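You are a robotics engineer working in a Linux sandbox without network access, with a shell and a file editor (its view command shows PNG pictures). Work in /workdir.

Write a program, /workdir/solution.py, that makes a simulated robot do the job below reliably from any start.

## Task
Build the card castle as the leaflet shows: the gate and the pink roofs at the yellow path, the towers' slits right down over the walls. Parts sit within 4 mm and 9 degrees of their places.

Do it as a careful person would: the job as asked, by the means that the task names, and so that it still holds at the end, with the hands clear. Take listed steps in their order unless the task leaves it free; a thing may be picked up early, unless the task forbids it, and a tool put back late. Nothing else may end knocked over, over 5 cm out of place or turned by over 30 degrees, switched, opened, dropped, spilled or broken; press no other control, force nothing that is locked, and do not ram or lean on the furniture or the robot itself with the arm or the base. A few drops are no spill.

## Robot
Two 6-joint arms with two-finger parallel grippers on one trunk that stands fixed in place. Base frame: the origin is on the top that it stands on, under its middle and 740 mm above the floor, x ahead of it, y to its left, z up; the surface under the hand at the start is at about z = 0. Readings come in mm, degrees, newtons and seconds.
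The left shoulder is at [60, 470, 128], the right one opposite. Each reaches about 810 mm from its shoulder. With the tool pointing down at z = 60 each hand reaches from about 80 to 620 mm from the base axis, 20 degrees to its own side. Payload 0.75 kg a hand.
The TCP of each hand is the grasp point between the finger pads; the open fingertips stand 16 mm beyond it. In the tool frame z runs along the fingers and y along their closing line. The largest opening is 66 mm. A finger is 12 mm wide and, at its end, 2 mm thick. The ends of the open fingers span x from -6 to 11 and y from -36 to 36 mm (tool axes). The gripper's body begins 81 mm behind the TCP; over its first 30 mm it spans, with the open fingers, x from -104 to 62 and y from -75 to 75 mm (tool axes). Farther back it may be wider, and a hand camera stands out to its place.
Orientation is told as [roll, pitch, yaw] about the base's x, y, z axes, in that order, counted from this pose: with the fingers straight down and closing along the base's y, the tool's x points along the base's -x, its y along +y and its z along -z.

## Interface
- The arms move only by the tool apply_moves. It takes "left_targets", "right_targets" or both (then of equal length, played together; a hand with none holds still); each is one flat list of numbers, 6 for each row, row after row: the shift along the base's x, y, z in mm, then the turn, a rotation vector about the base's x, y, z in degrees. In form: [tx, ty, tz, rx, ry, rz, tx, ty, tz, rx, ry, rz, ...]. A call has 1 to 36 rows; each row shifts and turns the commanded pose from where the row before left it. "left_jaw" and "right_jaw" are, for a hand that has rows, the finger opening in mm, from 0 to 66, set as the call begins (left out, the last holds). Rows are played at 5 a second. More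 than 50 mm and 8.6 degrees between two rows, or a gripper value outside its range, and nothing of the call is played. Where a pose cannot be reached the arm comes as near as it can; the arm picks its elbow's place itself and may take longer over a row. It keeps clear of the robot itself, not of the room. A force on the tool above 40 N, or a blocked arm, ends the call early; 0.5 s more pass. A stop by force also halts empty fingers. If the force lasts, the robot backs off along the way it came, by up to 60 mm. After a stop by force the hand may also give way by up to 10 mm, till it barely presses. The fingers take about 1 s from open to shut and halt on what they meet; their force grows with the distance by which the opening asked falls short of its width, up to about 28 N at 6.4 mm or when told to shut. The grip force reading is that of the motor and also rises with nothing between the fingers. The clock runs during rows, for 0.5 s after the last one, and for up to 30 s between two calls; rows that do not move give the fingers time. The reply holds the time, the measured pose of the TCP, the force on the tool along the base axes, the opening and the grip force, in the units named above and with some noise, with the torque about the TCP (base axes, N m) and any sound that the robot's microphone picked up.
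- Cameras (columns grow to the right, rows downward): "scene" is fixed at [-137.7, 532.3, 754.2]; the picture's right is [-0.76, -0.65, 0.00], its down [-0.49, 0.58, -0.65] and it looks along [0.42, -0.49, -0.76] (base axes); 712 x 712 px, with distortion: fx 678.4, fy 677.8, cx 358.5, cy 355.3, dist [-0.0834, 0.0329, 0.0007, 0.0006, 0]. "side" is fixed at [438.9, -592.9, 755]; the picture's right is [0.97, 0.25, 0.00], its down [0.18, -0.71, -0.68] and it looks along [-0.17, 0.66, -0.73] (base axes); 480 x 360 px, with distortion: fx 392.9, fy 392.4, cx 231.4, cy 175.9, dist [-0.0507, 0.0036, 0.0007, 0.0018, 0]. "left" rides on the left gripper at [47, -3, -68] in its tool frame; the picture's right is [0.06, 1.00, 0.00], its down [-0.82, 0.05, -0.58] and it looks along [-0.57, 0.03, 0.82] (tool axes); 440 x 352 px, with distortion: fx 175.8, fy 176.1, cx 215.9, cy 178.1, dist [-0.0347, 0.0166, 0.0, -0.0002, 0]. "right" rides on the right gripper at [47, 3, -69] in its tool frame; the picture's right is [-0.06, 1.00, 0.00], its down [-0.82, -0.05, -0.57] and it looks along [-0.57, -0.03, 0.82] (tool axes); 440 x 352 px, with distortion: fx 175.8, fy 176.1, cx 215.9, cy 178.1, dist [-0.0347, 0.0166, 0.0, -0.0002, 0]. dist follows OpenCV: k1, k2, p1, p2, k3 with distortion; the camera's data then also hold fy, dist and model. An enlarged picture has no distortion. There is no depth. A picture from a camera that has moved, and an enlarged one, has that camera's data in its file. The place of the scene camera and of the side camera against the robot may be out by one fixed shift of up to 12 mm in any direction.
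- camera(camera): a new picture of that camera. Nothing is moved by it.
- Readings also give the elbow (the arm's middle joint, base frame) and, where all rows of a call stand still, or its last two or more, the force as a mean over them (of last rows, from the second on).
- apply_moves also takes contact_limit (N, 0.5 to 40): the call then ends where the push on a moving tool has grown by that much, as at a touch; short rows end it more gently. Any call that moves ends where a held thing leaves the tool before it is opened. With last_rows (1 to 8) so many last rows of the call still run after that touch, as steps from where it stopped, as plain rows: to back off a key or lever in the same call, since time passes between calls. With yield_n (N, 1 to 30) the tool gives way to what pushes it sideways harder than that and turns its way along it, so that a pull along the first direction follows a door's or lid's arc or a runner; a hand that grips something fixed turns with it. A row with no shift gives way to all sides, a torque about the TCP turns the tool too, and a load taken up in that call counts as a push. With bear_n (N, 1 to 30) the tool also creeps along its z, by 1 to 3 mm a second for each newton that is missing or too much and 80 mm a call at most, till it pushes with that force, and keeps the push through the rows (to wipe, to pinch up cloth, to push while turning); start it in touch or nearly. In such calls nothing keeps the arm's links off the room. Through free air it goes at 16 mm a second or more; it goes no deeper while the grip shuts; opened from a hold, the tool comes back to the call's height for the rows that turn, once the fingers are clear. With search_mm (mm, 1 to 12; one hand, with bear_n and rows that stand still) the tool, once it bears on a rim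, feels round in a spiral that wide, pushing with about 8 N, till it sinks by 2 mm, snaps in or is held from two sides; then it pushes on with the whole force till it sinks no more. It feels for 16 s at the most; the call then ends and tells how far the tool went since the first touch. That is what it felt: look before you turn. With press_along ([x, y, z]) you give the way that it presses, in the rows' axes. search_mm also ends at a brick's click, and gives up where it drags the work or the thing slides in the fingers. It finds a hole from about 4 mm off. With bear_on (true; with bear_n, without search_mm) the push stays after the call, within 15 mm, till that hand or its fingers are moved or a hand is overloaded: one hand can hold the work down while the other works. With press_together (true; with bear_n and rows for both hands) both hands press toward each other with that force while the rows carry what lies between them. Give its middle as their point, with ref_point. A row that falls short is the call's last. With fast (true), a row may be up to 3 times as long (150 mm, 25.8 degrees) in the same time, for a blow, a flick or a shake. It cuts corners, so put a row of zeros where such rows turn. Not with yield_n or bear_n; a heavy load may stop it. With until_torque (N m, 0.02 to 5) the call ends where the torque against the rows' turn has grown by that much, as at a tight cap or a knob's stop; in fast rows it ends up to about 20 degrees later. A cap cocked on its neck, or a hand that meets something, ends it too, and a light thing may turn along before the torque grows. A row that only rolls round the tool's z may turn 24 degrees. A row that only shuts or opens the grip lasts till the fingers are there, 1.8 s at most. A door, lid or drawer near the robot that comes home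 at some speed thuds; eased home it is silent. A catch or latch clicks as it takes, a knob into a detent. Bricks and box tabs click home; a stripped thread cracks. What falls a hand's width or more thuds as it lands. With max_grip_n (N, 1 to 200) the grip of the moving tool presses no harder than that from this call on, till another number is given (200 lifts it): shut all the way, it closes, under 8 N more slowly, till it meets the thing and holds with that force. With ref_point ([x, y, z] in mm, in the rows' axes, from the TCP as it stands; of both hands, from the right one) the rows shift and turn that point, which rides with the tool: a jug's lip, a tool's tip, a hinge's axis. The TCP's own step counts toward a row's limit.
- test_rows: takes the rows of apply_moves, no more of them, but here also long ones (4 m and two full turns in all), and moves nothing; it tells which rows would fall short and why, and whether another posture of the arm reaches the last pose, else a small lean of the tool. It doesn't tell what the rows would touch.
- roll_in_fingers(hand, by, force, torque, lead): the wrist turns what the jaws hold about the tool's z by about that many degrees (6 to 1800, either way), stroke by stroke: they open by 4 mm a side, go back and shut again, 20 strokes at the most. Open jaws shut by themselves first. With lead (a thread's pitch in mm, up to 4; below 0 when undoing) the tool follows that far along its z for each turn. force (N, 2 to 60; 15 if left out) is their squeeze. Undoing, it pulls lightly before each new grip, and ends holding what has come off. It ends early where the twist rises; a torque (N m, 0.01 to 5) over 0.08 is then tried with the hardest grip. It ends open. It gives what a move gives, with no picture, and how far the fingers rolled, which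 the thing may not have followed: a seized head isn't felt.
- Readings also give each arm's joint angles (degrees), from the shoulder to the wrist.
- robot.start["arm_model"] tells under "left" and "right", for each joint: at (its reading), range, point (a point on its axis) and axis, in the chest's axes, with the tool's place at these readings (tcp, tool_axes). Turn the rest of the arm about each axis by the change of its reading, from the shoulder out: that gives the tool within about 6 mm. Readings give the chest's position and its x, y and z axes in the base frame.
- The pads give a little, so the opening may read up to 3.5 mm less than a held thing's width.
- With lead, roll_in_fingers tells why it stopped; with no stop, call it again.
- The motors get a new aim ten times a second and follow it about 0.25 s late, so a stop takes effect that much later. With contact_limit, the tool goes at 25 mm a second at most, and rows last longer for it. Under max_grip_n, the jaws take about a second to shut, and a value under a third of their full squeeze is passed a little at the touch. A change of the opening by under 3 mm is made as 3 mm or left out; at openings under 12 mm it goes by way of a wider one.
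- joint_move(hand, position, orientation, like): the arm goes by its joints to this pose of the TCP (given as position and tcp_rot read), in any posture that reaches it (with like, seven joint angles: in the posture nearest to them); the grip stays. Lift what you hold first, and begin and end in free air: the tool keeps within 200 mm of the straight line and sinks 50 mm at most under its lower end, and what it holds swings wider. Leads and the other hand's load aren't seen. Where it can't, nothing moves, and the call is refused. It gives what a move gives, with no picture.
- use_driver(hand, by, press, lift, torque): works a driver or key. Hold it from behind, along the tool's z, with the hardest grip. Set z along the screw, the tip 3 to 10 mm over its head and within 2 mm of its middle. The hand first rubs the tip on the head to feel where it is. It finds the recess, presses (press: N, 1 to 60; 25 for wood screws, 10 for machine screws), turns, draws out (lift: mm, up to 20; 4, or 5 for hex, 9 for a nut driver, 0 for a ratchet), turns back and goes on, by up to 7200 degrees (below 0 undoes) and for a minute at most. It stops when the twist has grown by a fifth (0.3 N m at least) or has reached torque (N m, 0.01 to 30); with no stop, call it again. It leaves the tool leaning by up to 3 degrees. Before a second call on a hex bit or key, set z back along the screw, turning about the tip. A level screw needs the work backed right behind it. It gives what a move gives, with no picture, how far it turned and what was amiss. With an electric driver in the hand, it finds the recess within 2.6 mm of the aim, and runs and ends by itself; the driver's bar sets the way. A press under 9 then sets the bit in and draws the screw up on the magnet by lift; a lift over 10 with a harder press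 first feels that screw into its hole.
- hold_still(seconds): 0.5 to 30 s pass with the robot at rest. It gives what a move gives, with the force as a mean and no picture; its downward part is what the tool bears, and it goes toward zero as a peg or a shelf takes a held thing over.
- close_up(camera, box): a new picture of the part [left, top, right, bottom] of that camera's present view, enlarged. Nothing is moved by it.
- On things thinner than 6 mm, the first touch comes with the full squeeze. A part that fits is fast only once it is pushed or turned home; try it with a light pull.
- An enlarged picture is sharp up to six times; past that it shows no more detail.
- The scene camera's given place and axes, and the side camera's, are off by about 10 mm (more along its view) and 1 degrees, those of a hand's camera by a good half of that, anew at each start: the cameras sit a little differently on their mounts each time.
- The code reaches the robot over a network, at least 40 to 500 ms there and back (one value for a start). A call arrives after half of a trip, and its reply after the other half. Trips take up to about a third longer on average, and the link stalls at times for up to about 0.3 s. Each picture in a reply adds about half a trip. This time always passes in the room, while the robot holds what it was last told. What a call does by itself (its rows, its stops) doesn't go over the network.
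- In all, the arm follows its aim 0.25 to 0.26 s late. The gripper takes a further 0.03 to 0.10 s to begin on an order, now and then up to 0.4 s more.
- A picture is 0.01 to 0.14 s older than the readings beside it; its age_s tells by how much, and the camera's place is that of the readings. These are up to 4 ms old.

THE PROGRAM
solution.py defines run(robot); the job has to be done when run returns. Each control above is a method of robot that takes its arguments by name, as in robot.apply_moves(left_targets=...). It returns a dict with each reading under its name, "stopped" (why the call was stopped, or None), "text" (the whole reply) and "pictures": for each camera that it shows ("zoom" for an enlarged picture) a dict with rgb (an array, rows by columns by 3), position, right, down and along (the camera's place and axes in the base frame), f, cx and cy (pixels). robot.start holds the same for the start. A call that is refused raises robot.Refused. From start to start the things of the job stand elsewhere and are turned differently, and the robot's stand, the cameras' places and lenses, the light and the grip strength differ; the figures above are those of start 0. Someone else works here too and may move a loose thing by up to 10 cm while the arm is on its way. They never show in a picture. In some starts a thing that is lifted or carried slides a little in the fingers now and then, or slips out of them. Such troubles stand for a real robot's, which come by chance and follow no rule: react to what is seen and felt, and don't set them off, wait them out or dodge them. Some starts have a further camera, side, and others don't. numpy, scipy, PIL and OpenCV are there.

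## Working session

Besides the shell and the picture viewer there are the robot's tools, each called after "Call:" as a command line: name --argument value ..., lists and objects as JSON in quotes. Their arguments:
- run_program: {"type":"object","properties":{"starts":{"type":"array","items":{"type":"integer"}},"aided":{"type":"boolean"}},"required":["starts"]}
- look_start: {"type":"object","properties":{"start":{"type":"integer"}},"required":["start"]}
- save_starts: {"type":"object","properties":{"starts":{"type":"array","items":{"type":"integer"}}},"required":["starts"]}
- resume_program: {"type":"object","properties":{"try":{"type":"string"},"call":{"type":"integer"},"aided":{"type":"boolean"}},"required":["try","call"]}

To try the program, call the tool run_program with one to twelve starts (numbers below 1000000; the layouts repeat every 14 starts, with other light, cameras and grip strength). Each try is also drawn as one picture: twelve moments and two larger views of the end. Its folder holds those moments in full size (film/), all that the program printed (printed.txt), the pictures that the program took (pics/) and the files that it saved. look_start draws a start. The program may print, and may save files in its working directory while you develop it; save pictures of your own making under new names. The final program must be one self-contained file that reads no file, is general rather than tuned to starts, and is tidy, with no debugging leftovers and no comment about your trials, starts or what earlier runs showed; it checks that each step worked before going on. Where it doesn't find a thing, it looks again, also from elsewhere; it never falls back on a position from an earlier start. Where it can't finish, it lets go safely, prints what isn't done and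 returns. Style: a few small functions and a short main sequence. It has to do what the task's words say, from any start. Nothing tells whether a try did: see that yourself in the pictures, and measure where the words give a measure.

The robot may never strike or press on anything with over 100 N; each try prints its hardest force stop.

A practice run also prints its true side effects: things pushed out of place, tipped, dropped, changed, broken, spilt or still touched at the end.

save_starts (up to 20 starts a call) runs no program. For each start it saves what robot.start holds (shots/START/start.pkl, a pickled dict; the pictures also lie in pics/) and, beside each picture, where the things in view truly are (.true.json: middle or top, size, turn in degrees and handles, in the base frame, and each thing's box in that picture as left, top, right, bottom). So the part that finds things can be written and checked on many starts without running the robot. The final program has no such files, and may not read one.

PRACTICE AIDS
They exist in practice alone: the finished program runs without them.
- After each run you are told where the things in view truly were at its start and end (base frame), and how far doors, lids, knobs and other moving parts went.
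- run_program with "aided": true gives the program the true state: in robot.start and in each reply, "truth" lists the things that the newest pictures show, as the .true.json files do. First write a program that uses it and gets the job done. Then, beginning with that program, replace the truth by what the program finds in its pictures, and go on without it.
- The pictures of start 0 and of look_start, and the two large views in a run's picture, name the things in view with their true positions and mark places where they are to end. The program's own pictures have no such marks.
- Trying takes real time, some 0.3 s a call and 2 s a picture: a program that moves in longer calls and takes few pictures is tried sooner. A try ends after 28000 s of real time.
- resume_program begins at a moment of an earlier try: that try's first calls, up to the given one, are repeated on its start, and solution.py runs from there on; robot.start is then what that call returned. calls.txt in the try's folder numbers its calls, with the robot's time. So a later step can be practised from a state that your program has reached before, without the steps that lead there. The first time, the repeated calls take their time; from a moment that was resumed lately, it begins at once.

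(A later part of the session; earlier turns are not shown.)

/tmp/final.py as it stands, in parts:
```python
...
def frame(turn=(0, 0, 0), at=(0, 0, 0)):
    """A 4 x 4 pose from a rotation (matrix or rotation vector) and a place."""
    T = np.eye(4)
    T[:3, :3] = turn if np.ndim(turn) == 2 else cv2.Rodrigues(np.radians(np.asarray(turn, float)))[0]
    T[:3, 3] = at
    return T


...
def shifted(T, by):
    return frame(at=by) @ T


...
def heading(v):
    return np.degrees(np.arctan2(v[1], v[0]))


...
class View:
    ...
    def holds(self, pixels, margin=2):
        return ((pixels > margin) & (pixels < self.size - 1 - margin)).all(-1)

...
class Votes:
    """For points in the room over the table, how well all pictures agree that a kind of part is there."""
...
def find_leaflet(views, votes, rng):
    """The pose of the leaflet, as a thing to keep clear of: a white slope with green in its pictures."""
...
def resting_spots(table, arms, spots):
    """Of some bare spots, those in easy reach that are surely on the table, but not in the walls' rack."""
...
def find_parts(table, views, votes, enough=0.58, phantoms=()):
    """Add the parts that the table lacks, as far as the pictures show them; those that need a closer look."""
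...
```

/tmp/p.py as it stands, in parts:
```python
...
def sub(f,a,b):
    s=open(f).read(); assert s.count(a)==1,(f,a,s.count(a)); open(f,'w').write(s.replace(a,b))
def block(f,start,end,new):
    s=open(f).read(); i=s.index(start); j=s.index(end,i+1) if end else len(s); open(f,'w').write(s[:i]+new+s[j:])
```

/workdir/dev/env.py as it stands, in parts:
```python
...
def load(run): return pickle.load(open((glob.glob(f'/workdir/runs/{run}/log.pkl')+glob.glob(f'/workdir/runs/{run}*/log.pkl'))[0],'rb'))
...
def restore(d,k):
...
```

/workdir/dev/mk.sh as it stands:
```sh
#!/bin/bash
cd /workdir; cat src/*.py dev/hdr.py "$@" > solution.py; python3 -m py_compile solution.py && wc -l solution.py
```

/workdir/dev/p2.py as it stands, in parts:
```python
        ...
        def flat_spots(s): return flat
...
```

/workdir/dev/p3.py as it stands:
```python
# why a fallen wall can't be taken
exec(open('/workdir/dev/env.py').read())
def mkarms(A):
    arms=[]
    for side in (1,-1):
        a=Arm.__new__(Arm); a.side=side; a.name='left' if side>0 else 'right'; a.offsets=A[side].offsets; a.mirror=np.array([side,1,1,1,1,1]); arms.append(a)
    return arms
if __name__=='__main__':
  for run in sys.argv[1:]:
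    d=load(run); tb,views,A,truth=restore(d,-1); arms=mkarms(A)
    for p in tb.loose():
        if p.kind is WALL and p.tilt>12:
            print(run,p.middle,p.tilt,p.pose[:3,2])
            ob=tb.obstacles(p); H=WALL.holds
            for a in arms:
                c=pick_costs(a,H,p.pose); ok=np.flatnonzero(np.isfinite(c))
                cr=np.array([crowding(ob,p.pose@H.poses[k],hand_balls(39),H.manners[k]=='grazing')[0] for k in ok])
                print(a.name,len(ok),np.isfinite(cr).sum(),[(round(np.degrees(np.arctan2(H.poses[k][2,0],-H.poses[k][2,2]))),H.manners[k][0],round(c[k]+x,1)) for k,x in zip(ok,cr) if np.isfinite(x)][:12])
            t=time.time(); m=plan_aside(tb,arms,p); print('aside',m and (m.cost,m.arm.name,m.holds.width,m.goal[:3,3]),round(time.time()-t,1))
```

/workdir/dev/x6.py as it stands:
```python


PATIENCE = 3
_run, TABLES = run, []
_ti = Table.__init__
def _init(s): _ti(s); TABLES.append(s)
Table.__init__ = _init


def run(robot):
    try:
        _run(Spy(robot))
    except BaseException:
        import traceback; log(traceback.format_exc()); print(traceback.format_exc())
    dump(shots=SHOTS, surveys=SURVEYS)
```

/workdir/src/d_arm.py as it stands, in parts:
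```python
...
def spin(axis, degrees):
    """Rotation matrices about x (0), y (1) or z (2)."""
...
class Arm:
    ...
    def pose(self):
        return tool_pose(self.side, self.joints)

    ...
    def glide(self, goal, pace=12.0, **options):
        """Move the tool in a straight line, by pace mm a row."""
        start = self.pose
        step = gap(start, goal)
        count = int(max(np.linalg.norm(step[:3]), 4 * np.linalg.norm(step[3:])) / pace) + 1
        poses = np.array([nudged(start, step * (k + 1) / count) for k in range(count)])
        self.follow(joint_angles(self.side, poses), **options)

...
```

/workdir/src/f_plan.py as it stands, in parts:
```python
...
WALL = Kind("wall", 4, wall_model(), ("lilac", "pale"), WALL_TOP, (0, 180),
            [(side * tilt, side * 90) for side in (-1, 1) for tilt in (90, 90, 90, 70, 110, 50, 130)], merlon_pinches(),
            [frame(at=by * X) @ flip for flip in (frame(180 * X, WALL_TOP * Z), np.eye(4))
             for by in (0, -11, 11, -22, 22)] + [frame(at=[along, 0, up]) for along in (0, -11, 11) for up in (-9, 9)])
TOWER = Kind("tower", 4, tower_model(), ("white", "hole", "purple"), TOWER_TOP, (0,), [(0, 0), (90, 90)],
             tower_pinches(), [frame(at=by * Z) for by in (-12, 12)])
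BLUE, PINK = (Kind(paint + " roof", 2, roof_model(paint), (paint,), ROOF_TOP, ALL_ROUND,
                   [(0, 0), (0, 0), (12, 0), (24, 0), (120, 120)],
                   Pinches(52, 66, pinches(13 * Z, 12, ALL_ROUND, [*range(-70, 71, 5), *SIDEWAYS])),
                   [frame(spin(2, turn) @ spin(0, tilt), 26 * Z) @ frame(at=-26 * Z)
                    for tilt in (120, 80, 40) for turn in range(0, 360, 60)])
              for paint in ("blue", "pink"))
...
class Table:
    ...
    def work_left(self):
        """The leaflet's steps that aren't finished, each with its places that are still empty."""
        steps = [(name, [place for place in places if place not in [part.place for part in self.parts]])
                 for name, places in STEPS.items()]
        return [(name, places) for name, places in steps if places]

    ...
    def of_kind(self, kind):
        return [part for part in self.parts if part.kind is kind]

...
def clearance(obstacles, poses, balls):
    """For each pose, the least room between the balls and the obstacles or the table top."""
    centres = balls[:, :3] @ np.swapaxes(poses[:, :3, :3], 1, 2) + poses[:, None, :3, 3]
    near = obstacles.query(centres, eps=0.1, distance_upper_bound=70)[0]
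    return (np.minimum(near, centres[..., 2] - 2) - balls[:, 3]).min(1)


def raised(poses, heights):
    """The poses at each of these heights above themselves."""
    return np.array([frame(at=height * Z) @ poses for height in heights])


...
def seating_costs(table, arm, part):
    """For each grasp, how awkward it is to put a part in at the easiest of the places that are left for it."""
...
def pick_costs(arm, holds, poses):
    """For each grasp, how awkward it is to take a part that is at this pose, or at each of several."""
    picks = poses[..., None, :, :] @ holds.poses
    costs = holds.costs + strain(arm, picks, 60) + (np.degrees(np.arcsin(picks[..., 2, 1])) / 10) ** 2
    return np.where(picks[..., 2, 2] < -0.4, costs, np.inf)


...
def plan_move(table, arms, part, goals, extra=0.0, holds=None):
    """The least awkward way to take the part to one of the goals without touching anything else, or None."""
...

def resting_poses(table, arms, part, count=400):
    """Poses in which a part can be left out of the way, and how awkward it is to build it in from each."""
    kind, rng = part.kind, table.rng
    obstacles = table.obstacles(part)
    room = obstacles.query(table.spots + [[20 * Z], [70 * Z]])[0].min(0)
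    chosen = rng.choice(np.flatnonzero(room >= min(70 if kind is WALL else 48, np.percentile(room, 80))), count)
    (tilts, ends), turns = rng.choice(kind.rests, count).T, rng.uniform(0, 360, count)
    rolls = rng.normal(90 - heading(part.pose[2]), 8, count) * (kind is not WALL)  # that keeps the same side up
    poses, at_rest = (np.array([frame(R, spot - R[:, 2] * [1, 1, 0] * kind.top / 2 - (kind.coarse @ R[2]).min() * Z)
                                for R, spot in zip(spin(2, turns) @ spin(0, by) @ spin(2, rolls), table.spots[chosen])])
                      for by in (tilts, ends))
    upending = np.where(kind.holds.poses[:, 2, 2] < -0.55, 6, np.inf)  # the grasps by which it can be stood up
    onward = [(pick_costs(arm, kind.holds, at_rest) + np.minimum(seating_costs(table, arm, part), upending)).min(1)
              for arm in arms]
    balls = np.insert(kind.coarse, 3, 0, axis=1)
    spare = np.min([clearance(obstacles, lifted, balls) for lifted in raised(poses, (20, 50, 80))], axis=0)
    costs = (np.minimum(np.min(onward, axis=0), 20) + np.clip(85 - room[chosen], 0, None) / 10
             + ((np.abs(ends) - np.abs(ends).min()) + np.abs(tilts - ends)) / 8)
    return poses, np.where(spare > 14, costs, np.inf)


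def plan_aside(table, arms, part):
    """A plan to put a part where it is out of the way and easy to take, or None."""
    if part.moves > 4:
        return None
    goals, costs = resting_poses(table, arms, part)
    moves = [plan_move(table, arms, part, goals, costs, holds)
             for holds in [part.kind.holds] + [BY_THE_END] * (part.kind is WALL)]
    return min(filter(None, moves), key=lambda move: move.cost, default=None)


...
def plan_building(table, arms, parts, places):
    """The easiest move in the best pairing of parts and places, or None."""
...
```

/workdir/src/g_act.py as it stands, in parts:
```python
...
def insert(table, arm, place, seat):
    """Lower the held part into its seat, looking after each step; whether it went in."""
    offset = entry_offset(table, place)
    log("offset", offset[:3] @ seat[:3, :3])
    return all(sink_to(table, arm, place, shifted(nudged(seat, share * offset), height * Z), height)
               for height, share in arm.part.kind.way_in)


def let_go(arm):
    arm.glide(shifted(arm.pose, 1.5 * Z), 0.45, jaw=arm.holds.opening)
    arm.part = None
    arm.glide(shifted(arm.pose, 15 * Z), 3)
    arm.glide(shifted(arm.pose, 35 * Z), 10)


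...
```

```bash
cd /workdir; cat > /tmp/e2.py <<'EOF'
exec(open('/tmp/p.py').read())
F='src/f_plan.py'
block(F,'def resting_poses(','def plan_aside(','''def stood_on(spots, kind, turned):
    """Poses in which a part, turned so, touches the ground with its middle over each of the spots."""
    return np.array([frame(R, spot - R[:, 2] * [1, 1, 0] * kind.top / 2 - (kind.coarse @ R[2]).min() * Z)
                     for R, spot in zip(turned, spots)])


def resting_poses(table, arms, part, count=480):
    """Poses in which a part can be let go out of the way, and how awkward it is to build it in from there."""
    kind, rng, obstacles = part.kind, table.rng, table.obstacles(part)
    room = obstacles.query(table.spots + [[20 * Z], [70 * Z]])[0].min(0)
    chosen = rng.choice(np.flatnonzero(room >= min(70 if kind is WALL else 48, np.percentile(room, 80))), count)
    (tilts, ends), turns = rng.choice(kind.rests, count).T, spin(2, rng.uniform(0, 360, count))
    rolls = spin(2, rng.normal(90 - heading(part.pose[2]), 8, count) * (kind is not WALL))  # they keep the same side up
    as_it_is = np.arange(count) < count / 6
    turned = np.where(as_it_is[:, None, None], turns @ part.pose[:3, :3], turns @ spin(0, tilts) @ rolls)
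    poses, at_rest = (stood_on(table.spots[chosen], kind, R) for R in (turned, turns @ spin(0, ends) @ rolls))
    upending = np.where((kind.holds.poses[:, 2, 2] < -0.55) & (kind is not WALL), 6, np.inf)  # standing it up first
    onward = [(pick_costs(arm, kind.holds, at_rest) + np.minimum(seating_costs(table, arm, part), upending)).min(1)
              for arm in arms]
    balls = np.insert(kind.coarse, 3, 0, axis=1)
    spare = np.min([clearance(obstacles, lifted, balls) for lifted in raised(poses, (20, 50, 80))], axis=0)
    costs = np.minimum(np.min(onward, axis=0), 20) + (np.abs(ends) - np.abs(ends).min() + np.abs(tilts - ends)) / 8
    costs = np.where(as_it_is, 36, costs) + np.clip(85 - room[chosen], 0, None) / 10
    return poses, np.where(spare > 14, costs, np.inf)


''')
F='src/g_act.py'
sub(F,'''    arm.glide(shifted(arm.pose, 35 * Z), 10)
''','''    with contextlib.suppress(Trouble):  # as far as the arm can
        arm.glide(shifted(arm.pose, 35 * Z), 10)
''')
EOF
python3 /tmp/e2.py; export OMP_NUM_THREADS=1; python3 dev/p2.py "[0,2,7,10]"; python3 dev/p3.py 043_start18 043_start20 043_start12 | grep aside
```

```text
0 1544 g0r0/-30 w1r0/-20 w2r0/-20 w3r1/-30 t7l0/-20 t6r0/-20 t5r1/-30 t[t90>347,472,t90,h-104]l20/-135L t4l3/-40L b11l0/-20 b10l1/-35 p8l0/-30 p9r1/-35 7s
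2 2153 t[t75>306,468,t0,h0]l11/-75L g0l3/-45 w2l1/-20 w3l2/-35 w1l6/-45 t7l0/-20 t6r0/-15 t4l1/-40 t[t89>324,-468,t0,h0]r9/-75L t5r1/-35 b10r0/-25 b11r6/-40 p9r1/-35 p8r2/-45 23s
7 857 g0r0/-20 w2r1/-40 w3r3/-25 w1r4/-30 t4r0/-25 t6l1/-40 t5r2/-45 t[t90>250,491,t90,h-80]l28/-135L t7l5/-60L b10l0/-30 b11l2/-40 p9l0/-20 p8l0/-30 6s
10 2109 t[t78>330,348,t0,h0]l1/-35L g0l1/-40 w3l1/-30 w2l2/-5 w1l3/-45 t7l0/-20 t6r0/-20 t4l1/-30 t5l2/-40 b10r0/-20 b11r2/-45 p9r1/-30 p[t17>239,-280,t12,h142]r8/-65 p8r2/-40 20s
aside (np.float64(23.84461410348776), 'left', 33, array([395.02, 367.98,  -1.48])) 2.1
aside (np.float64(5.021818315167813), 'left', 52, array([342.69, 321.09,  -1.48])) 3.7
aside (np.float64(10.025927674390767), 'left', 33, array([340.66, 305.71,  -1.39])) 1.5
```

```bash
cd /workdir; sed -i 's/^PATIENCE = 3/PATIENCE = 6/' dev/x6.py; dev/mk.sh dev/x6.py; cp -r src /tmp/src_046
```

```text
2016 solution.py
```

Call:
run_program --starts '[100,101,102,103,104,105,106,107,108,109,110,111]'

```text
start 100: the program did not end by itself; ended at 229 s after 118 calls; force stops 0; side effects: none; picture: runs/046_start100/film.png
truly, at the start (base frame, mm): castle base middle [160.0, -30.0, 10.0], turned -90.0 degrees; gate wall middle [40.0, 216.0, 38.0], turned -95.0 degrees; slit tower middle [211.0, 283.0, 54.0], turned -130.0 degrees; pink tower roof middle [7.0, -214.0, 39.0], turned 101.0 degrees; castle wall middle [85.0, 212.0, 38.0], turned -95.0 degrees; slit tower middle [138.0, 78.0, 33.0], turned -8.0 degrees; pink tower roof middle [135.0, -324.0, 39.0], turned 130.0 degrees; castle wall middle [130.0, 208.0, 38.0], turned -95.0 degrees; slit tower middle [211.0, -174.0, 54.0], turned -111.0 degrees; blue tower roof middle [25.0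, -323.0, 39.0], turned 20.0 degrees; castle wall middle [-5.0, 220.0, 38.0], turned -95.0 degrees; slit tower middle [318.0, -292.0, 22.0], turned -86.0 degrees; blue tower roof middle [129.0, -187.0, 39.0], turned -76.0 degrees; tower board middle [110.0, -258.0, 3.0], turned -89.0 degrees; castle leaflet middle [438.0, -56.0, 133.0], turned -83.0 degrees; coin chute middle [330.0, -695.0, 46.0], turned -180.0 degrees
truly, at the end (base frame, mm): castle base middle [160.0, -30.0, 10.0], turned -90.0 degrees; gate wall middle [40.0, 216.0, 38.0], turned -95.0 degrees; slit tower middle [211.0, 283.0, 54.0], turned -130.0 degrees; pink tower roof middle [7.0, -214.0, 39.0], turned 101.0 degrees; castle wall middle [85.0, 212.0, 38.0], turned -95.0 degrees; slit tower middle [138.0, 78.0, 33.0], turned -8.0 degrees; pink tower roof middle [135.0, -324.0, 39.0], turned 130.0 degrees; castle wall middle [130.0, 208.0, 38.0], turned -95.0 degrees; slit tower middle [211.0, -174.0, 54.0], turned -111.0 degrees; blue tower roof middle [25.0, -323.0, 39.0], turned 20.0 degrees; castle wall middle [-5.0, 220.0, 38.0], turned -95.0 degrees; slit tower middle [318.0, -292.0, 22.0], turned -86.0 degrees; blue tower roof middle [129.0, -187.0, 39.0], turned -76.0 degrees; castle leaflet middle [438.0, -56.0, 133.0], turned -83.0 degrees; tower board middle [110.0, -258.0, 3.0], turned -89.0 degrees; wall board middle [110.0, 210.0, 10.0], turned -95.0 degrees

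start 101: the program ran to its end; ended at 1109 s after 678 calls; force stops 0; side effects: none; picture: runs/046_start101/film.png
truly, at the start (base frame, mm): castle base middle [201.0, -26.0, 10.0], turned -92.0 degrees; gate wall middle [44.0, 218.0, 38.0], turned -93.0 degrees; slit tower middle [201.0, 281.0, 54.0], turned -106.0 degrees; pink tower roof middle [36.0, -179.0, 39.0], turned -73.0 degrees; castle wall middle [89.0, 216.0, 38.0], turned -93.0 degrees; slit tower middle [209.0, 144.0, 54.0], turned 170.0 degrees; pink tower roof middle [142.0, -301.0, 39.0], turned 83.0 degrees; castle wall middle [134.0, 214.0, 38.0], turned -93.0 degrees; slit tower middle [248.0, -195.0, 54.0], turned 52.0 degrees; blue tower roof middle [26.0, -288.0, 39.0], turned -60.0 degrees; castle wall middle [-1.0, 220.0, 38.0], turned -93.0 degrees; slit tower middle [273.0, -325.0, 54.0], turned 22.0 degrees; blue tower roof middle [152.0, -215.0, 39.0], turned 83.0 degrees; castle leaflet middle [443.0, -65.0, 133.0], turned -90.0 degrees; wall board middle [114.0, 215.0, 10.0], turned -93.0 degrees; tower board middle [147.0, -258.0, 3.0], turned -97.0 degrees
truly, at the end (base frame, mm): castle base middle [201.0, -26.0, 10.0], turned -92.0 degrees; gate wall middle [136.0, -24.0, 44.0], turned -92.0 degrees; slit tower middle [138.0, 41.0, 60.0], turned -92.0 degrees; pink tower roof middle [139.0, 40.0, 130.0], turned -64.0 degrees; castle wall middle [202.0, 39.0, 44.0], turned -2.0 degrees; slit tower middle [268.0, 37.0, 60.0], turned 178.0 degrees; pink tower roof middle [135.0, -89.0, 130.0], turned 57.0 degrees; castle wall middle [266.0, -29.0, 44.0], turned -92.0 degrees; slit tower middle [264.0, -93.0, 60.0], turned 87.0 degrees; blue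 tower roof middle [268.0, 36.0, 130.0], turned -122.0 degrees; castle wall middle [199.0, -91.0, 44.0], turned -2.0 degrees; slit tower middle [134.0, -89.0, 60.0], turned -1.0 degrees; blue tower roof middle [264.0, -93.0, 130.0], turned 86.0 degrees; castle leaflet middle [443.0, -65.0, 133.0], turned -90.0 degrees; tower board middle [147.0, -258.0, 3.0], turned -97.0 degrees; wall board middle [114.0, 215.0, 10.0], turned -93.0 degrees
The castle is built.

start 102: the program ran to its end; ended at 1338 s after 717 calls; force stops 0; side effects: none; picture: runs/046_start102/film.png
truly, at the start (base frame, mm): castle base middle [182.0, 39.0, 10.0], turned -89.0 degrees; gate wall middle [35.0, 258.0, 38.0], turned -94.0 degrees; slit tower middle [160.0, 359.0, 50.0], turned -141.0 degrees; pink tower roof middle [3.0, -152.0, 39.0], turned -32.0 degrees; castle wall middle [80.0, 255.0, 38.0], turned -94.0 degrees; slit tower middle [232.0, 218.0, 54.0], turned 59.0 degrees; pink tower roof middle [117.0, -260.0, 39.0], turned 84.0 degrees; castle wall middle [125.0, 252.0, 38.0], turned -94.0 degrees; slit tower middle [244.0, -189.0, 54.0], turned -57.0 degrees; blue tower roof middle [2.0, -288.0, 39.0], turned -18.0 degrees; castle wall middle [-10.0, 262.0, 38.0], turned -94.0 degrees; slit tower middle [186.0, -257.0, 54.0], turned -103.0 degrees; blue tower roof middle [125.0, -120.0, 36.0], turned -176.0 degrees; castle leaflet middle [498.0, -4.0, 133.0], turned -81.0 degrees; tower board middle [122.0, -217.0, 3.0], turned -96.0 degrees; wall board middle [105.0, 253.0, 10.0], turned -94.0 degrees
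truly, at the end (base frame, mm): castle base middle [182.0, 39.0, 10.0], turned -89.0 degrees; gate wall middle [117.0, 38.0, 44.0], turned -89.0 degrees; slit tower middle [116.0, 103.0, 60.0], turned -88.0 degrees; pink tower roof middle [117.0, 103.0, 130.0], turned -37.0 degrees; castle wall middle [180.0, 104.0, 44.0], turned 1.0 degrees; slit tower middle [246.0, 105.0, 60.0], turned -180.0 degrees; pink tower roof middle [119.0, -27.0, 130.0], turned 82.0 degrees; castle wall middle [247.0, 41.0, 44.0], turned -89.0 degrees; slit tower middle [118.0, -27.0, 60.0], turned 1.0 degrees; blue tower roof middle [249.0, -24.0, 130.0], turned -73.0 degrees; castle wall middle [183.0, -26.0, 44.0], turned 1.0 degrees; slit tower middle [248.0, -24.0, 60.0], turned 91.0 degrees; blue tower roof middle [246.0, 105.0, 130.0], turned -165.0 degrees; tower board middle [121.0, -217.0, 3.0], turned -96.0 degrees; wall board middle [105.0, 253.0, 10.0], turned -94.0 degrees; castle leaflet middle [498.0, -4.0, 133.0], turned -81.0 degrees
The castle is built.

start 103: the program ran to its end; ended at 1318 s after 722 calls; force stops 0; side effects: none; picture: runs/046_start103/film.png
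truly, at the start (base frame, mm): castle base middle [166.0, 21.0, 10.0], turned -87.0 degrees; gate wall middle [54.0, 255.0, 38.0], turned -85.0 degrees; slit tower middle [189.0, 336.0, 54.0], turned 81.0 degrees; pink tower roof middle [13.0, -168.0, 39.0], turned 106.0 degrees; castle wall middle [99.0, 259.0, 38.0], turned -85.0 degrees; slit tower middle [195.0, 246.0, 54.0], turned 18.0 degrees; pink tower roof middle [136.0, -308.0, 36.0], turned 5.0 degrees; castle wall middle [144.0, 263.0, 38.0], turned -85.0 degrees; slit tower middle [320.0, -85.0, 22.0], turned 100.0 degrees; blue tower roof middle [-8.0, -290.0, 39.0], turned 96.0 degrees; castle wall middle [10.0, 251.0, 38.0], turned -85.0 degrees; slit tower middle [217.0, -368.0, 22.0], turned 3.0 degrees; blue tower roof middle [125.0, -167.0, 39.0], turned 90.0 degrees; coin chute middle [330.0, -645.0, 46.0], turned 180.0 degrees; tower board middle [125.0, -210.0, 3.0], turned -90.0 degrees; castle leaflet middle [470.0, -91.0, 133.0], turned -85.0 degrees
truly, at the end (base frame, mm): castle base middle [166.0, 21.0, 10.0], turned -87.0 degrees; gate wall middle [101.0, 18.0, 44.0], turned -87.0 degrees; slit tower middle [227.0, 89.0, 60.0], turned -178.0 degrees; pink tower roof middle [98.0, 82.0, 130.0], turned 99.0 degrees; castle wall middle [231.0, 25.0, 44.0], turned -86.0 degrees; slit tower middle [235.0, -40.0, 60.0], turned 93.0 degrees; pink tower roof middle [105.0, -47.0, 130.0], turned -96.0 degrees; castle wall middle [163.0, 86.0, 44.0], turned 3.0 degrees; slit tower middle [105.0, -47.0, 60.0], turned 3.0 degrees; blue tower roof middle [227.0, 88.0, 130.0], turned 24.0 degrees; castle wall middle [169.0, -44.0, 44.0], turned 3.0 degrees; slit tower middle [98.0, 82.0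, 60.0], turned -87.0 degrees; blue tower roof middle [235.0, -40.0, 130.0], turned 93.0 degrees; castle leaflet middle [470.0, -91.0, 133.0], turned -85.0 degrees; wall board middle [124.0, 261.0, 10.0], turned -85.0 degrees; tower board middle [125.0, -210.0, 3.0], turned -90.0 degrees
The castle is built.

start 104: the program ran to its end; ended at 1265 s after 735 calls; force stops 0; side effects: none; picture: runs/046_start104/film.png
truly, at the start (base frame, mm): castle base middle [166.0, 26.0, 10.0], turned -90.0 degrees; gate wall middle [74.0, 264.0, 38.0], turned -90.0 degrees; slit tower middle [217.0, 312.0, 54.0], turned 156.0 degrees; pink tower roof middle [20.0, -148.0, 39.0], turned -84.0 degrees; castle wall middle [119.0, 264.0, 38.0], turned -90.0 degrees; slit tower middle [209.0, 192.0, 54.0], turned -135.0 degrees; pink tower roof middle [140.0, -248.0, 39.0], turned 82.0 degrees; castle wall middle [164.0, 264.0, 38.0], turned -90.0 degrees; slit tower middle [258.0, -146.0, 54.0], turned 157.0 degrees; blue tower roof middle [16.0, -285.0, 36.0], turned 112.0 degrees; castle wall middle [29.0, 265.0, 38.0], turned -90.0 degrees; slit tower middle [256.0, -259.0, 54.0], turned -142.0 degrees; blue tower roof middle [153.0, -163.0, 39.0], turned 82.0 degrees; tower board middle [147.0, -205.0, 3.0], turned -98.0 degrees; wall board middle [144.0, 264.0, 10.0], turned -90.0 degrees; coin chute middle [330.0, -645.0, 46.0], turned 180.0 degrees
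truly, at the end (base frame, mm): castle base middle [166.0, 26.0, 10.0], turned -90.0 degrees; gate wall middle [101.0, 25.0, 44.0], turned -90.0 degrees; slit tower middle [232.0, 90.0, 60.0], turned 179.0 degrees; pink tower roof middle [102.0, 90.0, 130.0], turned -89.0 degrees; castle wall middle [167.0, 90.0, 44.0], turned 0.0 degrees; slit tower middle [102.0, 91.0, 60.0], turned -90.0 degrees; pink tower roof middle [102.0, -39.0, 130.0], turned 92.0 degrees; castle wall middle [231.0, 25.0, 44.0], turned -90.0 degrees; slit tower middle [231.0, -40.0, 60.0], turned 90.0 degrees; blue tower roof middle [232.0, 90.0, 130.0], turned 28.0 degrees; castle wall middle [166.0, -40.0, 44.0], turned -1.0 degrees; slit tower middle [101.0, -39.0, 60.0], turned 0.0 degrees; blue tower roof middle [231.0, -40.0, 130.0], turned 83.0 degrees; castle leaflet middle [455.0, 47.0, 133.0], turned -78.0 degrees; tower board middle [147.0, -205.0, 3.0], turned -98.0 degrees; wall board middle [144.0, 264.0, 10.0], turned -90.0 degrees
The castle is built.

start 105: the program did not end by itself; ended at 963 s after 467 calls; force stops 0; side effects: none; picture: runs/046_start105/film.png
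truly, at the start (base frame, mm): castle base middle [192.0, 28.0, 10.0], turned 79.0 degrees; gate wall middle [245.0, -200.0, 38.0], turned 90.0 degrees; slit tower middle [101.0, -330.0, 48.0], turned 141.0 degrees; pink tower roof middle [299.0, 231.0, 39.0], turned -49.0 degrees; castle wall middle [200.0, -200.0, 38.0], turned 90.0 degrees; slit tower middle [37.0, -135.0, 54.0], turned -165.0 degrees; pink tower roof middle [178.0, 326.0, 39.0], turned 26.0 degrees; castle wall middle [155.0, -200.0, 38.0], turned 90.0 degrees; slit tower middle [44.0, 233.0, 54.0], turned -164.0 degrees; blue tower roof middle [284.0, 319.0, 39.0], turned 40.0 degrees; castle wall middle [290.0, -200.0, 38.0], turned 90.0 degrees; slit tower middle [-42.0, 274.0, 22.0], turned -97.0 degrees; blue tower roof middle [171.0, 227.0, 39.0], turned -92.0 degrees; tower board middle [173.0, 270.0, 3.0], turned 88.0 degrees; wall board middle [175.0, -200.0, 10.0], turned 90.0 degrees
truly, at the end (base frame, mm): castle base middle [192.0, 28.0, 10.0], turned 79.0 degrees; gate wall middle [255.0, 15.0, 44.0], turned 79.0 degrees; slit tower middle [243.0, -48.0, 60.0], turned 80.0 degrees; pink tower roof middle [299.0, 231.0, 39.0], turned -49.0 degrees; castle wall middle [128.0, 40.0, 44.0], turned 78.0 degrees; slit tower middle [268.0, 79.0, 60.0], turned 167.0 degrees; pink tower roof middle [178.0, 326.0, 39.0], turned 26.0 degrees; castle wall middle [179.0, -36.0, 44.0], turned -11.0 degrees; slit tower middle [141.0, 104.0, 60.0], turned -101.0 degrees; blue tower roof middle [284.0, 319.0, 39.0], turned 40.0 degrees; castle wall middle [204.0, 92.0, 44.0], turned -11.0 degrees; slit tower middle [-41.0, 277.0, 22.0], turned -97.0 degrees; blue tower roof middle [171.0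, 227.0, 39.0], turned -92.0 degrees; tower board middle [173.0, 270.0, 3.0], turned 88.0 degrees; wall board middle [175.0, -200.0, 10.0], turned 90.0 degrees

start 106: the program ran to its end; ended at 1382 s after 687 calls; force stops 0; side effects: none; picture: runs/046_start106/film.png
truly, at the start (base frame, mm): castle base middle [169.0, -32.0, 10.0], turned -93.0 degrees; gate wall middle [77.0, 184.0, 38.0], turned -87.0 degrees; slit tower middle [236.0, 327.0, 48.0], turned -120.0 degrees; pink tower roof middle [6.0, -196.0, 39.0], turned 75.0 degrees; castle wall middle [122.0, 187.0, 38.0], turned -87.0 degrees; slit tower middle [216.0, 168.0, 54.0], turned -19.0 degrees; pink tower roof middle [166.0, -272.0, 39.0], turned 96.0 degrees; castle wall middle [167.0, 189.0, 38.0], turned -87.0 degrees; slit tower middle [235.0, -191.0, 54.0], turned 2.0 degrees; blue tower roof middle [-18.0, -288.0, 36.0], turned -43.0 degrees; castle wall middle [32.0, 182.0, 38.0], turned -87.0 degrees; slit tower middle [248.0, -318.0, 54.0], turned 156.0 degrees; blue tower roof middle [143.0, -200.0, 39.0], turned -97.0 degrees; coin chute middle [330.0, -695.0, 46.0], turned 180.0 degrees; tower board middle [137.0, -264.0, 3.0], turned -93.0 degrees; green coin tube middle [208.0, -802.0, 35.0], turned 90.0 degrees
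truly, at the end (base frame, mm): castle base middle [169.0, -33.0, 10.0], turned -93.0 degrees; gate wall middle [104.0, -30.0, 44.0], turned -93.0 degrees; slit tower middle [237.0, 28.0, 60.0], turned 177.0 degrees; pink tower roof middle [108.0, 36.0, 130.0], turned 71.0 degrees; castle wall middle [173.0, 32.0, 44.0], turned -3.0 degrees; slit tower middle [108.0, 36.0, 60.0], turned -94.0 degrees; pink tower roof middle [101.0, -94.0, 130.0], turned 90.0 degrees; castle wall middle [234.0, -37.0, 44.0], turned -93.0 degrees; slit tower middle [100.0, -94.0, 60.0], turned -2.0 degrees; blue tower roof middle [231.0, -101.0, 130.0], turned -64.0 degrees; castle wall middle [164.0, -98.0, 44.0], turned -4.0 degrees; slit tower middle [230.0, -101.0, 60.0], turned 88.0 degrees; blue tower roof middle [237.0, 28.0, 130.0], turned -174.0 degrees; castle leaflet middle [485.0, -133.0, 133.0], turned -109.0 degrees; tower board middle [137.0, -264.0, 3.0], turned -93.0 degrees; wall board middle [147.0, 188.0, 10.0], turned -87.0 degrees
The castle is built.

start 107: the program ran to its end; ended at 1223 s after 684 calls; force stops 0; side effects: none; picture: runs/046_start107/film.png
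truly, at the start (base frame, mm): castle base middle [181.0, 2.0, 10.0], turned -93.0 degrees; gate wall middle [87.0, 210.0, 38.0], turned -87.0 degrees; slit tower middle [198.0, 372.0, 48.0], turned -21.0 degrees; pink tower roof middle [21.0, -141.0, 39.0], turned 20.0 degrees; castle wall middle [132.0, 213.0, 38.0], turned -87.0 degrees; slit tower middle [265.0, 186.0, 54.0], turned 48.0 degrees; pink tower roof middle [136.0, -275.0, 39.0], turned 81.0 degrees; castle wall middle [177.0, 215.0, 38.0], turned -87.0 degrees; slit tower middle [275.0, -210.0, 54.0], turned 21.0 degrees; blue tower roof middle [-17.0, -263.0, 36.0], turned 0.0 degrees; castle wall middle [42.0, 208.0, 38.0], turned -87.0 degrees; slit tower middle [213.0, -270.0, 54.0], turned -101.0 degrees; blue tower roof middle [150.0, -190.0, 39.0], turned 81.0 degrees; castle leaflet middle [503.0, -87.0, 133.0], turned -76.0 degrees; coin chute middle [330.0, -645.0, 46.0], turned -180.0 degrees; wall board middle [157.0, 214.0, 10.0], turned -87.0 degrees
truly, at the end (base frame, mm): castle base middle [181.0, 2.0, 10.0], turned -93.0 degrees; gate wall middle [116.0, 6.0, 44.0], turned -93.0 degrees; slit tower middle [249.0, 64.0, 60.0], turned 175.0 degrees; pink tower roof middle [120.0, 69.0, 130.0], turned 19.0 degrees; castle wall middle [185.0, 67.0, 44.0], turned -3.0 degrees; slit tower middle [119.0, 70.0, 60.0], turned -93.0 degrees; pink tower roof middle [114.0, -59.0, 130.0], turned 87.0 degrees; castle wall middle [246.0, -1.0, 44.0], turned -92.0 degrees; slit tower middle [113.0, -59.0, 60.0], turned -2.0 degrees; blue tower roof middle [250.0, 63.0, 130.0], turned -47.0 degrees; castle wall middle [178.0, -63.0, 44.0], turned -3.0 degrees; slit tower middle [243.0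, -66.0, 60.0], turned 86.0 degrees; blue tower roof middle [243.0, -66.0, 130.0], turned 85.0 degrees; castle leaflet middle [503.0, -87.0, 133.0], turned -76.0 degrees; tower board middle [143.0, -232.0, 3.0], turned -99.0 degrees; wall board middle [157.0, 214.0, 10.0], turned -87.0 degrees
The castle is built.

start 108: the program did not end by itself; ended at 260 s after 126 calls; force stops 0; side effects: none; picture: runs/046_start108/film.png
truly, at the start (base frame, mm): castle base middle [184.0, -7.0, 10.0], turned -91.0 degrees; gate wall middle [87.0, 215.0, 38.0], turned -94.0 degrees; slit tower middle [236.0, 273.0, 54.0], turned 144.0 degrees; pink tower roof middle [0.0, -174.0, 36.0], turned -8.0 degrees; castle wall middle [132.0, 211.0, 38.0], turned -94.0 degrees; slit tower middle [217.0, 152.0, 54.0], turned -13.0 degrees; pink tower roof middle [145.0, -345.0, 39.0], turned -26.0 degrees; castle wall middle [177.0, 208.0, 38.0], turned -94.0 degrees; slit tower middle [224.0, -122.0, 31.0], turned 7.0 degrees; blue tower roof middle [14.0, -282.0, 39.0], turned 0.0 degrees; castle wall middle [42.0, 218.0, 38.0], turned -94.0 degrees; slit tower middle [226.0, -305.0, 54.0], turned -118.0 degrees; blue tower roof middle [148.0, -222.0, 39.0], turned 85.0 degrees; castle leaflet middle [461.0, -93.0, 133.0], turned -96.0 degrees; wall board middle [157.0, 210.0, 10.0], turned -94.0 degrees; coin chute middle [330.0, -695.0, 46.0], turned -180.0 degrees
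truly, at the end (base frame, mm): castle base middle [184.0, -7.0, 10.0], turned -91.0 degrees; gate wall middle [87.0, 215.0, 38.0], turned -94.0 degrees; slit tower middle [236.0, 273.0, 54.0], turned 144.0 degrees; pink tower roof middle [0.0, -174.0, 36.0], turned -8.0 degrees; castle wall middle [132.0, 211.0, 38.0], turned -94.0 degrees; slit tower middle [217.0, 152.0, 54.0], turned -13.0 degrees; pink tower roof middle [145.0, -345.0, 39.0], turned -26.0 degrees; castle wall middle [177.0, 208.0, 38.0], turned -94.0 degrees; slit tower middle [224.0, -122.0, 31.0], turned 7.0 degrees; blue tower roof middle [14.0, -282.0, 39.0], turned 0.0 degrees; castle wall middle [42.0, 218.0, 38.0], turned -94.0 degrees; slit tower middle [226.0, -305.0, 54.0], turned -118.0 degrees; blue tower roof middle [148.0, -222.0, 39.0], turned 85.0 degrees; castle leaflet middle [461.0, -93.0, 133.0], turned -96.0 degrees; tower board middle [144.0, -264.0, 3.0], turned -95.0 degrees; wall board middle [157.0, 210.0, 10.0], turned -94.0 degrees

start 109: the program ran to its end; ended at 1636 s after 801 calls; force stops 0; side effects: none; picture: runs/046_start109/film.png
truly, at the start (base frame, mm): castle base middle [173.0, -42.0, 10.0], turned 85.0 degrees; gate wall middle [38.0, 201.0, 38.0], turned -90.0 degrees; slit tower middle [190.0, 285.0, 54.0], turned 29.0 degrees; pink tower roof middle [7.0, -256.0, 39.0], turned -172.0 degrees; castle wall middle [83.0, 201.0, 38.0], turned -90.0 degrees; slit tower middle [204.0, 159.0, 54.0], turned 110.0 degrees; pink tower roof middle [104.0, -298.0, 39.0], turned 89.0 degrees; castle wall middle [128.0, 202.0, 38.0], turned -90.0 degrees; slit tower middle [212.0, -204.0, 54.0], turned -147.0 degrees;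 blue tower roof middle [2.0, -330.0, 39.0], turned 5.0 degrees; castle wall middle [-7.0, 201.0, 38.0], turned -90.0 degrees; slit tower middle [168.0, -290.0, 54.0], turned -5.0 degrees; blue tower roof middle [105.0, -212.0, 39.0], turned 89.0 degrees; tower board middle [104.0, -255.0, 3.0], turned -91.0 degrees; coin chute middle [330.0, -695.0, 46.0], turned 180.0 degrees; castle leaflet middle [422.0, -80.0, 133.0], turned -86.0 degrees
truly, at the end (base frame, mm): castle base middle [173.0, -42.0, 10.0], turned 85.0 degrees; gate wall middle [237.0, -48.0, 44.0], turned -95.0 degrees; slit tower middle [114.0, 28.0, 60.0], turned -96.0 degrees; pink tower roof middle [243.0, 16.0, 130.0], turned 159.0 degrees; castle wall middle [108.0, -36.0, 44.0], turned -95.0 degrees; slit tower middle [243.0, 17.0, 60.0], turned 175.0 degrees; pink tower roof middle [232.0, -113.0, 130.0], turned 80.0 degrees; castle wall middle [177.0, 23.0, 44.0], turned -5.0 degrees; slit tower middle [232.0, -113.0, 60.0], turned 85.0 degrees; blue tower roof middle [114.0, 28.0, 130.0], turned -39.0 degrees; castle wall middle [166.0, -107.0, 44.0], turned -5.0 degrees; slit tower middle [103.0, -101.0, 60.0], turned -4.0 degrees; blue tower roof middle [103.0, -102.0, 130.0], turned 67.0 degrees; castle leaflet middle [422.0, -80.0, 133.0], turned -86.0 degrees; tower board middle [104.0, -255.0, 3.0], turned -91.0 degrees; wall board middle [108.0, 202.0, 10.0], turned -90.0 degrees
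Looking again: a wall isn't where it was.
The castle is built.

start 110: the program ran to its end; ended at 1673 s after 790 calls; force stops 0; side effects: none; picture: runs/046_start110/film.png
truly, at the start (base frame, mm): castle base middle [160.0, 20.0, 10.0], turned -90.0 degrees; gate wall middle [51.0, 239.0, 38.0], turned -85.0 degrees; slit tower middle [228.0, 409.0, 22.0], turned -163.0 degrees; pink tower roof middle [44.0, -112.0, 36.0], turned 4.0 degrees; castle wall middle [95.0, 243.0, 38.0], turned -85.0 degrees; slit tower middle [227.0, 173.0, 54.0], turned 120.0 degrees; pink tower roof middle [125.0, -253.0, 39.0], turned 90.0 degrees; castle wall middle [140.0, 247.0, 38.0], turned -85.0 degrees; slit tower middle [198.0, -82.0, 34.0], turned 173.0 degrees; blue tower roof middle [4.0, -257.0, 39.0], turned -32.0 degrees; castle wall middle [6.0, 235.0, 38.0], turned -85.0 degrees; slit tower middle [251.0, -370.0, 22.0], turned 22.0 degrees; blue tower roof middle [125.0, -167.0, 39.0], turned 90.0 degrees; coin chute middle [330.0, -645.0, 46.0], turned 180.0 degrees; tower board middle [125.0, -210.0, 3.0], turned -90.0 degrees
truly, at the end (base frame, mm): castle base middle [160.0, 20.0, 10.0], turned -90.0 degrees; gate wall middle [95.0, 21.0, 44.0], turned -90.0 degrees; slit tower middle [95.0, 85.0, 60.0], turned -90.0 degrees; pink tower roof middle [96.0, 85.0, 130.0], turned 28.0 degrees; castle wall middle [225.0, 20.0, 44.0], turned -91.0 degrees; slit tower middle [225.0, -45.0, 60.0], turned 92.0 degrees; pink tower roof middle [96.0, -45.0, 130.0], turned 57.0 degrees; castle wall middle [159.0, 85.0, 44.0], turned 0.0 degrees; slit tower middle [225.0, 85.0, 60.0], turned -179.0 degrees; blue tower roof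 middle [226.0, 84.0, 130.0], turned -66.0 degrees; castle wall middle [159.0, -45.0, 44.0], turned 0.0 degrees; slit tower middle [95.0, -45.0, 60.0], turned 1.0 degrees; blue tower roof middle [226.0, -45.0, 130.0], turned 95.0 degrees; tower board middle [125.0, -210.0, 3.0], turned -90.0 degrees; wall board middle [120.0, 245.0, 10.0], turned -85.0 degrees; castle leaflet middle [432.0, 4.0, 133.0], turned -105.0 degrees
The castle is built.

start 111: the program did not end by itself; ended at 927 s after 490 calls; force stops 0; side effects: none; picture: runs/046_start111/film.png
truly, at the start (base frame, mm): castle base middle [184.0, -36.0, 10.0], turned -91.0 degrees; gate wall middle [56.0, 208.0, 38.0], turned -92.0 degrees; slit tower middle [219.0, 276.0, 54.0], turned 19.0 degrees; pink tower roof middle [22.0, -195.0, 39.0], turned -159.0 degrees; castle wall middle [101.0, 206.0, 38.0], turned -92.0 degrees; slit tower middle [360.0, 99.0, 22.0], turned 29.0 degrees; pink tower roof middle [134.0, -275.0, 39.0], turned 173.0 degrees; castle wall middle [146.0, 204.0, 38.0], turned -92.0 degrees; slit tower middle [212.0, -214.0, 54.0], turned -17.0 degrees; blue tower roof middle [3.0, -309.0, 39.0], turned -45.0 degrees; castle wall middle [11.0, 210.0, 38.0], turned -92.0 degrees; slit tower middle [255.0, -325.0, 54.0], turned 166.0 degrees; blue tower roof middle [134.0, -193.0, 39.0], turned -53.0 degrees; tower board middle [135.0, -256.0, 3.0], turned -88.0 degrees; coin chute middle [330.0, -695.0, 46.0], turned 180.0 degrees; castle leaflet middle [509.0, -66.0, 133.0], turned -84.0 degrees
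truly, at the end (base frame, mm): castle base middle [184.0, -36.0, 10.0], turned -91.0 degrees; gate wall middle [119.0, -33.0, 44.0], turned -92.0 degrees; slit tower middle [250.0, 28.0, 60.0], turned 179.0 degrees; pink tower roof middle [22.0, -195.0, 39.0], turned -159.0 degrees; castle wall middle [186.0, 29.0, 44.0], turned -1.0 degrees; slit tower middle [360.0, 99.0, 22.0], turned 29.0 degrees; pink tower roof middle [134.0, -275.0, 39.0], turned 173.0 degrees; castle wall middle [249.0, -36.0, 44.0], turned -91.0 degrees; slit tower middle [118.0, -99.0, 60.0], turned 0.0 degrees; blue tower roof middle [3.0, -309.0, 39.0], turned -45.0 degrees; castle wall middle [182.0, -101.0, 44.0], turned -2.0 degrees; slit tower middle [248.0, -102.0, 60.0], turned 90.0 degrees; blue tower roof middle [134.0, -193.0, 39.0], turned -53.0 degrees; castle leaflet middle [509.0, -66.0, 133.0], turned -84.0 degrees; tower board middle [135.0, -256.0, 3.0], turned -88.0 degrees; wall board middle [126.0, 205.0, 10.0], turned -92.0 degrees
```

```bash
cd /workdir; for s in 100 105 108 111; do echo "# $s"; ls runs/046_start$s; tail -3 runs/046_start$s/log.txt | cut -c1-200; cat runs/046_start$s/printed.txt | tail -5; tail -2 runs/046_start$s/calls.txt; done; free -m
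```

```text
# 100
calls.txt
film
film.png
log.txt
pics
printed.txt
solution.py
  242 study tower [ 324. -290.   26.] [ 0.24  0.68  0.1   0.63  0.03 -0.35] 0.9 #12 #13 #14
  242 doors [(0.0369488000869751), (0.06020665168762207), (0.7386849522590637), (0.07737600803375244)]
  269 stock [('blue roof', ([ 134., -185.,   41.]), 2, None), ('blue roof', ([  31., -321.,   39.]), 1, None), ('pink roof', ([ 140., -322.,   41.]), 1, None), ('pink roof', ([  12., -212.,   39.]), 1
117 229.0 s apply_moves
118 229.1 s close_up
# 105
calls.txt
film
film.png
log.txt
pics
printed.txt
solution.py
 1003    built wall 1 [-0.05  0.01  0.35 -0.09  0.06  0.14] None
 1003 refit gate [-0.05  0.23  0.1  -0.63  0.01  0.01] 0.55 [31] #301 #302
 1003    built gate 0 [-0.   -0.04 -0.01 -0.3   0.05 -0.07] None
466 961.2 s close_up
467 962.3 s close_up
# 108
calls.txt
film
film.png
log.txt
pics
printed.txt
solution.py
  245 study tower [ 220. -126.   31.] [-0.47  0.13  0.64 -0.6   0.13 -0.09] 0.85 #15 #16 #17
  245 doors [(0.02210402488708496), (-0.05178213119506836), (0.7337411642074585), (0.06010246276855469)]
  415 stock [('blue roof', ([ 143., -224.,   40.]), 2, None), ('blue roof', ([  10., -284.,   40.]), 1, None), ('pink roof', ([  -5., -176.,   37.]), 17, None), ('pink roof', ([ 139., -348.,   39.]), 
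125 260.0 s apply_moves
126 260.1 s close_up
# 111
calls.txt
film
film.png
log.txt
pics
printed.txt
solution.py
 1031 refit gate [-0.38  0.28  0.14 -0.54  9.15 -0.47] 0.73 [94] #315 #316
 1031    built gate 0 [-0.24  0.29  0.12 -0.17 -0.19 -0.5 ] None
 1032 costs [(([363.,  92.]), [30])]
489 926.6 s close_up
490 927.1 s close_up
               total        used        free      shared  buff/cache   available
Mem:            3984         372        3007          13         839        3612
Swap:              0           0           0
```

```bash
cd /workdir; export OMP_NUM_THREADS=1; cat > dev/mem.py <<'EOF'
exec(open('/workdir/dev/p3.py').read().split("if __name__")[0])
import tracemalloc, resource
def log(*a): pass
def peak(name,f):
    tracemalloc.start(); t=time.time(); r=f(); print(name,round(tracemalloc.get_traced_memory()[1]/1e6),'MB',round(time.time()-t,1),'s'); tracemalloc.stop(); return r
print('rss at start',resource.getrusage(0).ru_maxrss//1024)
d=load('046_start110'); tb,views,A,truth=restore(d,0); arms=mkarms(A); del d
print('views',len(views),sum(v.colour.nbytes for v in views)/1e6)
vo=peak('votes',lambda:Votes(views,[]))
tb.leaflet=peak('leaflet',lambda:find_leaflet(views,vo,tb.rng))
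peak('parts',lambda:find_parts(tb,views,vo))
tb.spots=peak('spots',lambda:resting_spots(tb,arms,Votes(views,tb.parts).flat_spots()))
tb.parts[4].gate=True
for k in (TOWER,BLUE,WALL):
    p=max(tb.of_kind(k),key=lambda p:p.tilt)
    g,c=peak('rest '+k.name,lambda:resting_poses(tb,arms,p))
    m=peak('move '+k.name,lambda:plan_move(tb,arms,p,g,c)); print(m and m.cost)
    peak('build '+k.name,lambda:plan_building(tb,arms,[p],dict(tb.work_left())[p.name]))
EOF
python3 dev/mem.py
```

```text
rss at start 108
views 38 70.62528
votes 117 MB 9.6 s
leaflet 42 MB 3.7 s
parts 116 MB 40.9 s
spots 117 MB 8.0 s
rest tower 1062 MB 18.8 s
move tower 221 MB 0.9 s
11.29687024470101
build tower 4 MB 0.9 s
rest blue roof 638 MB 15.9 s
move blue roof 172 MB 0.7 s
0.9266993957270786
build blue roof 14 MB 0.1 s
rest wall 173 MB 4.2 s
move wall 30 MB 0.4 s
3.87116164209817
build wall 2 MB 0.1 s
```

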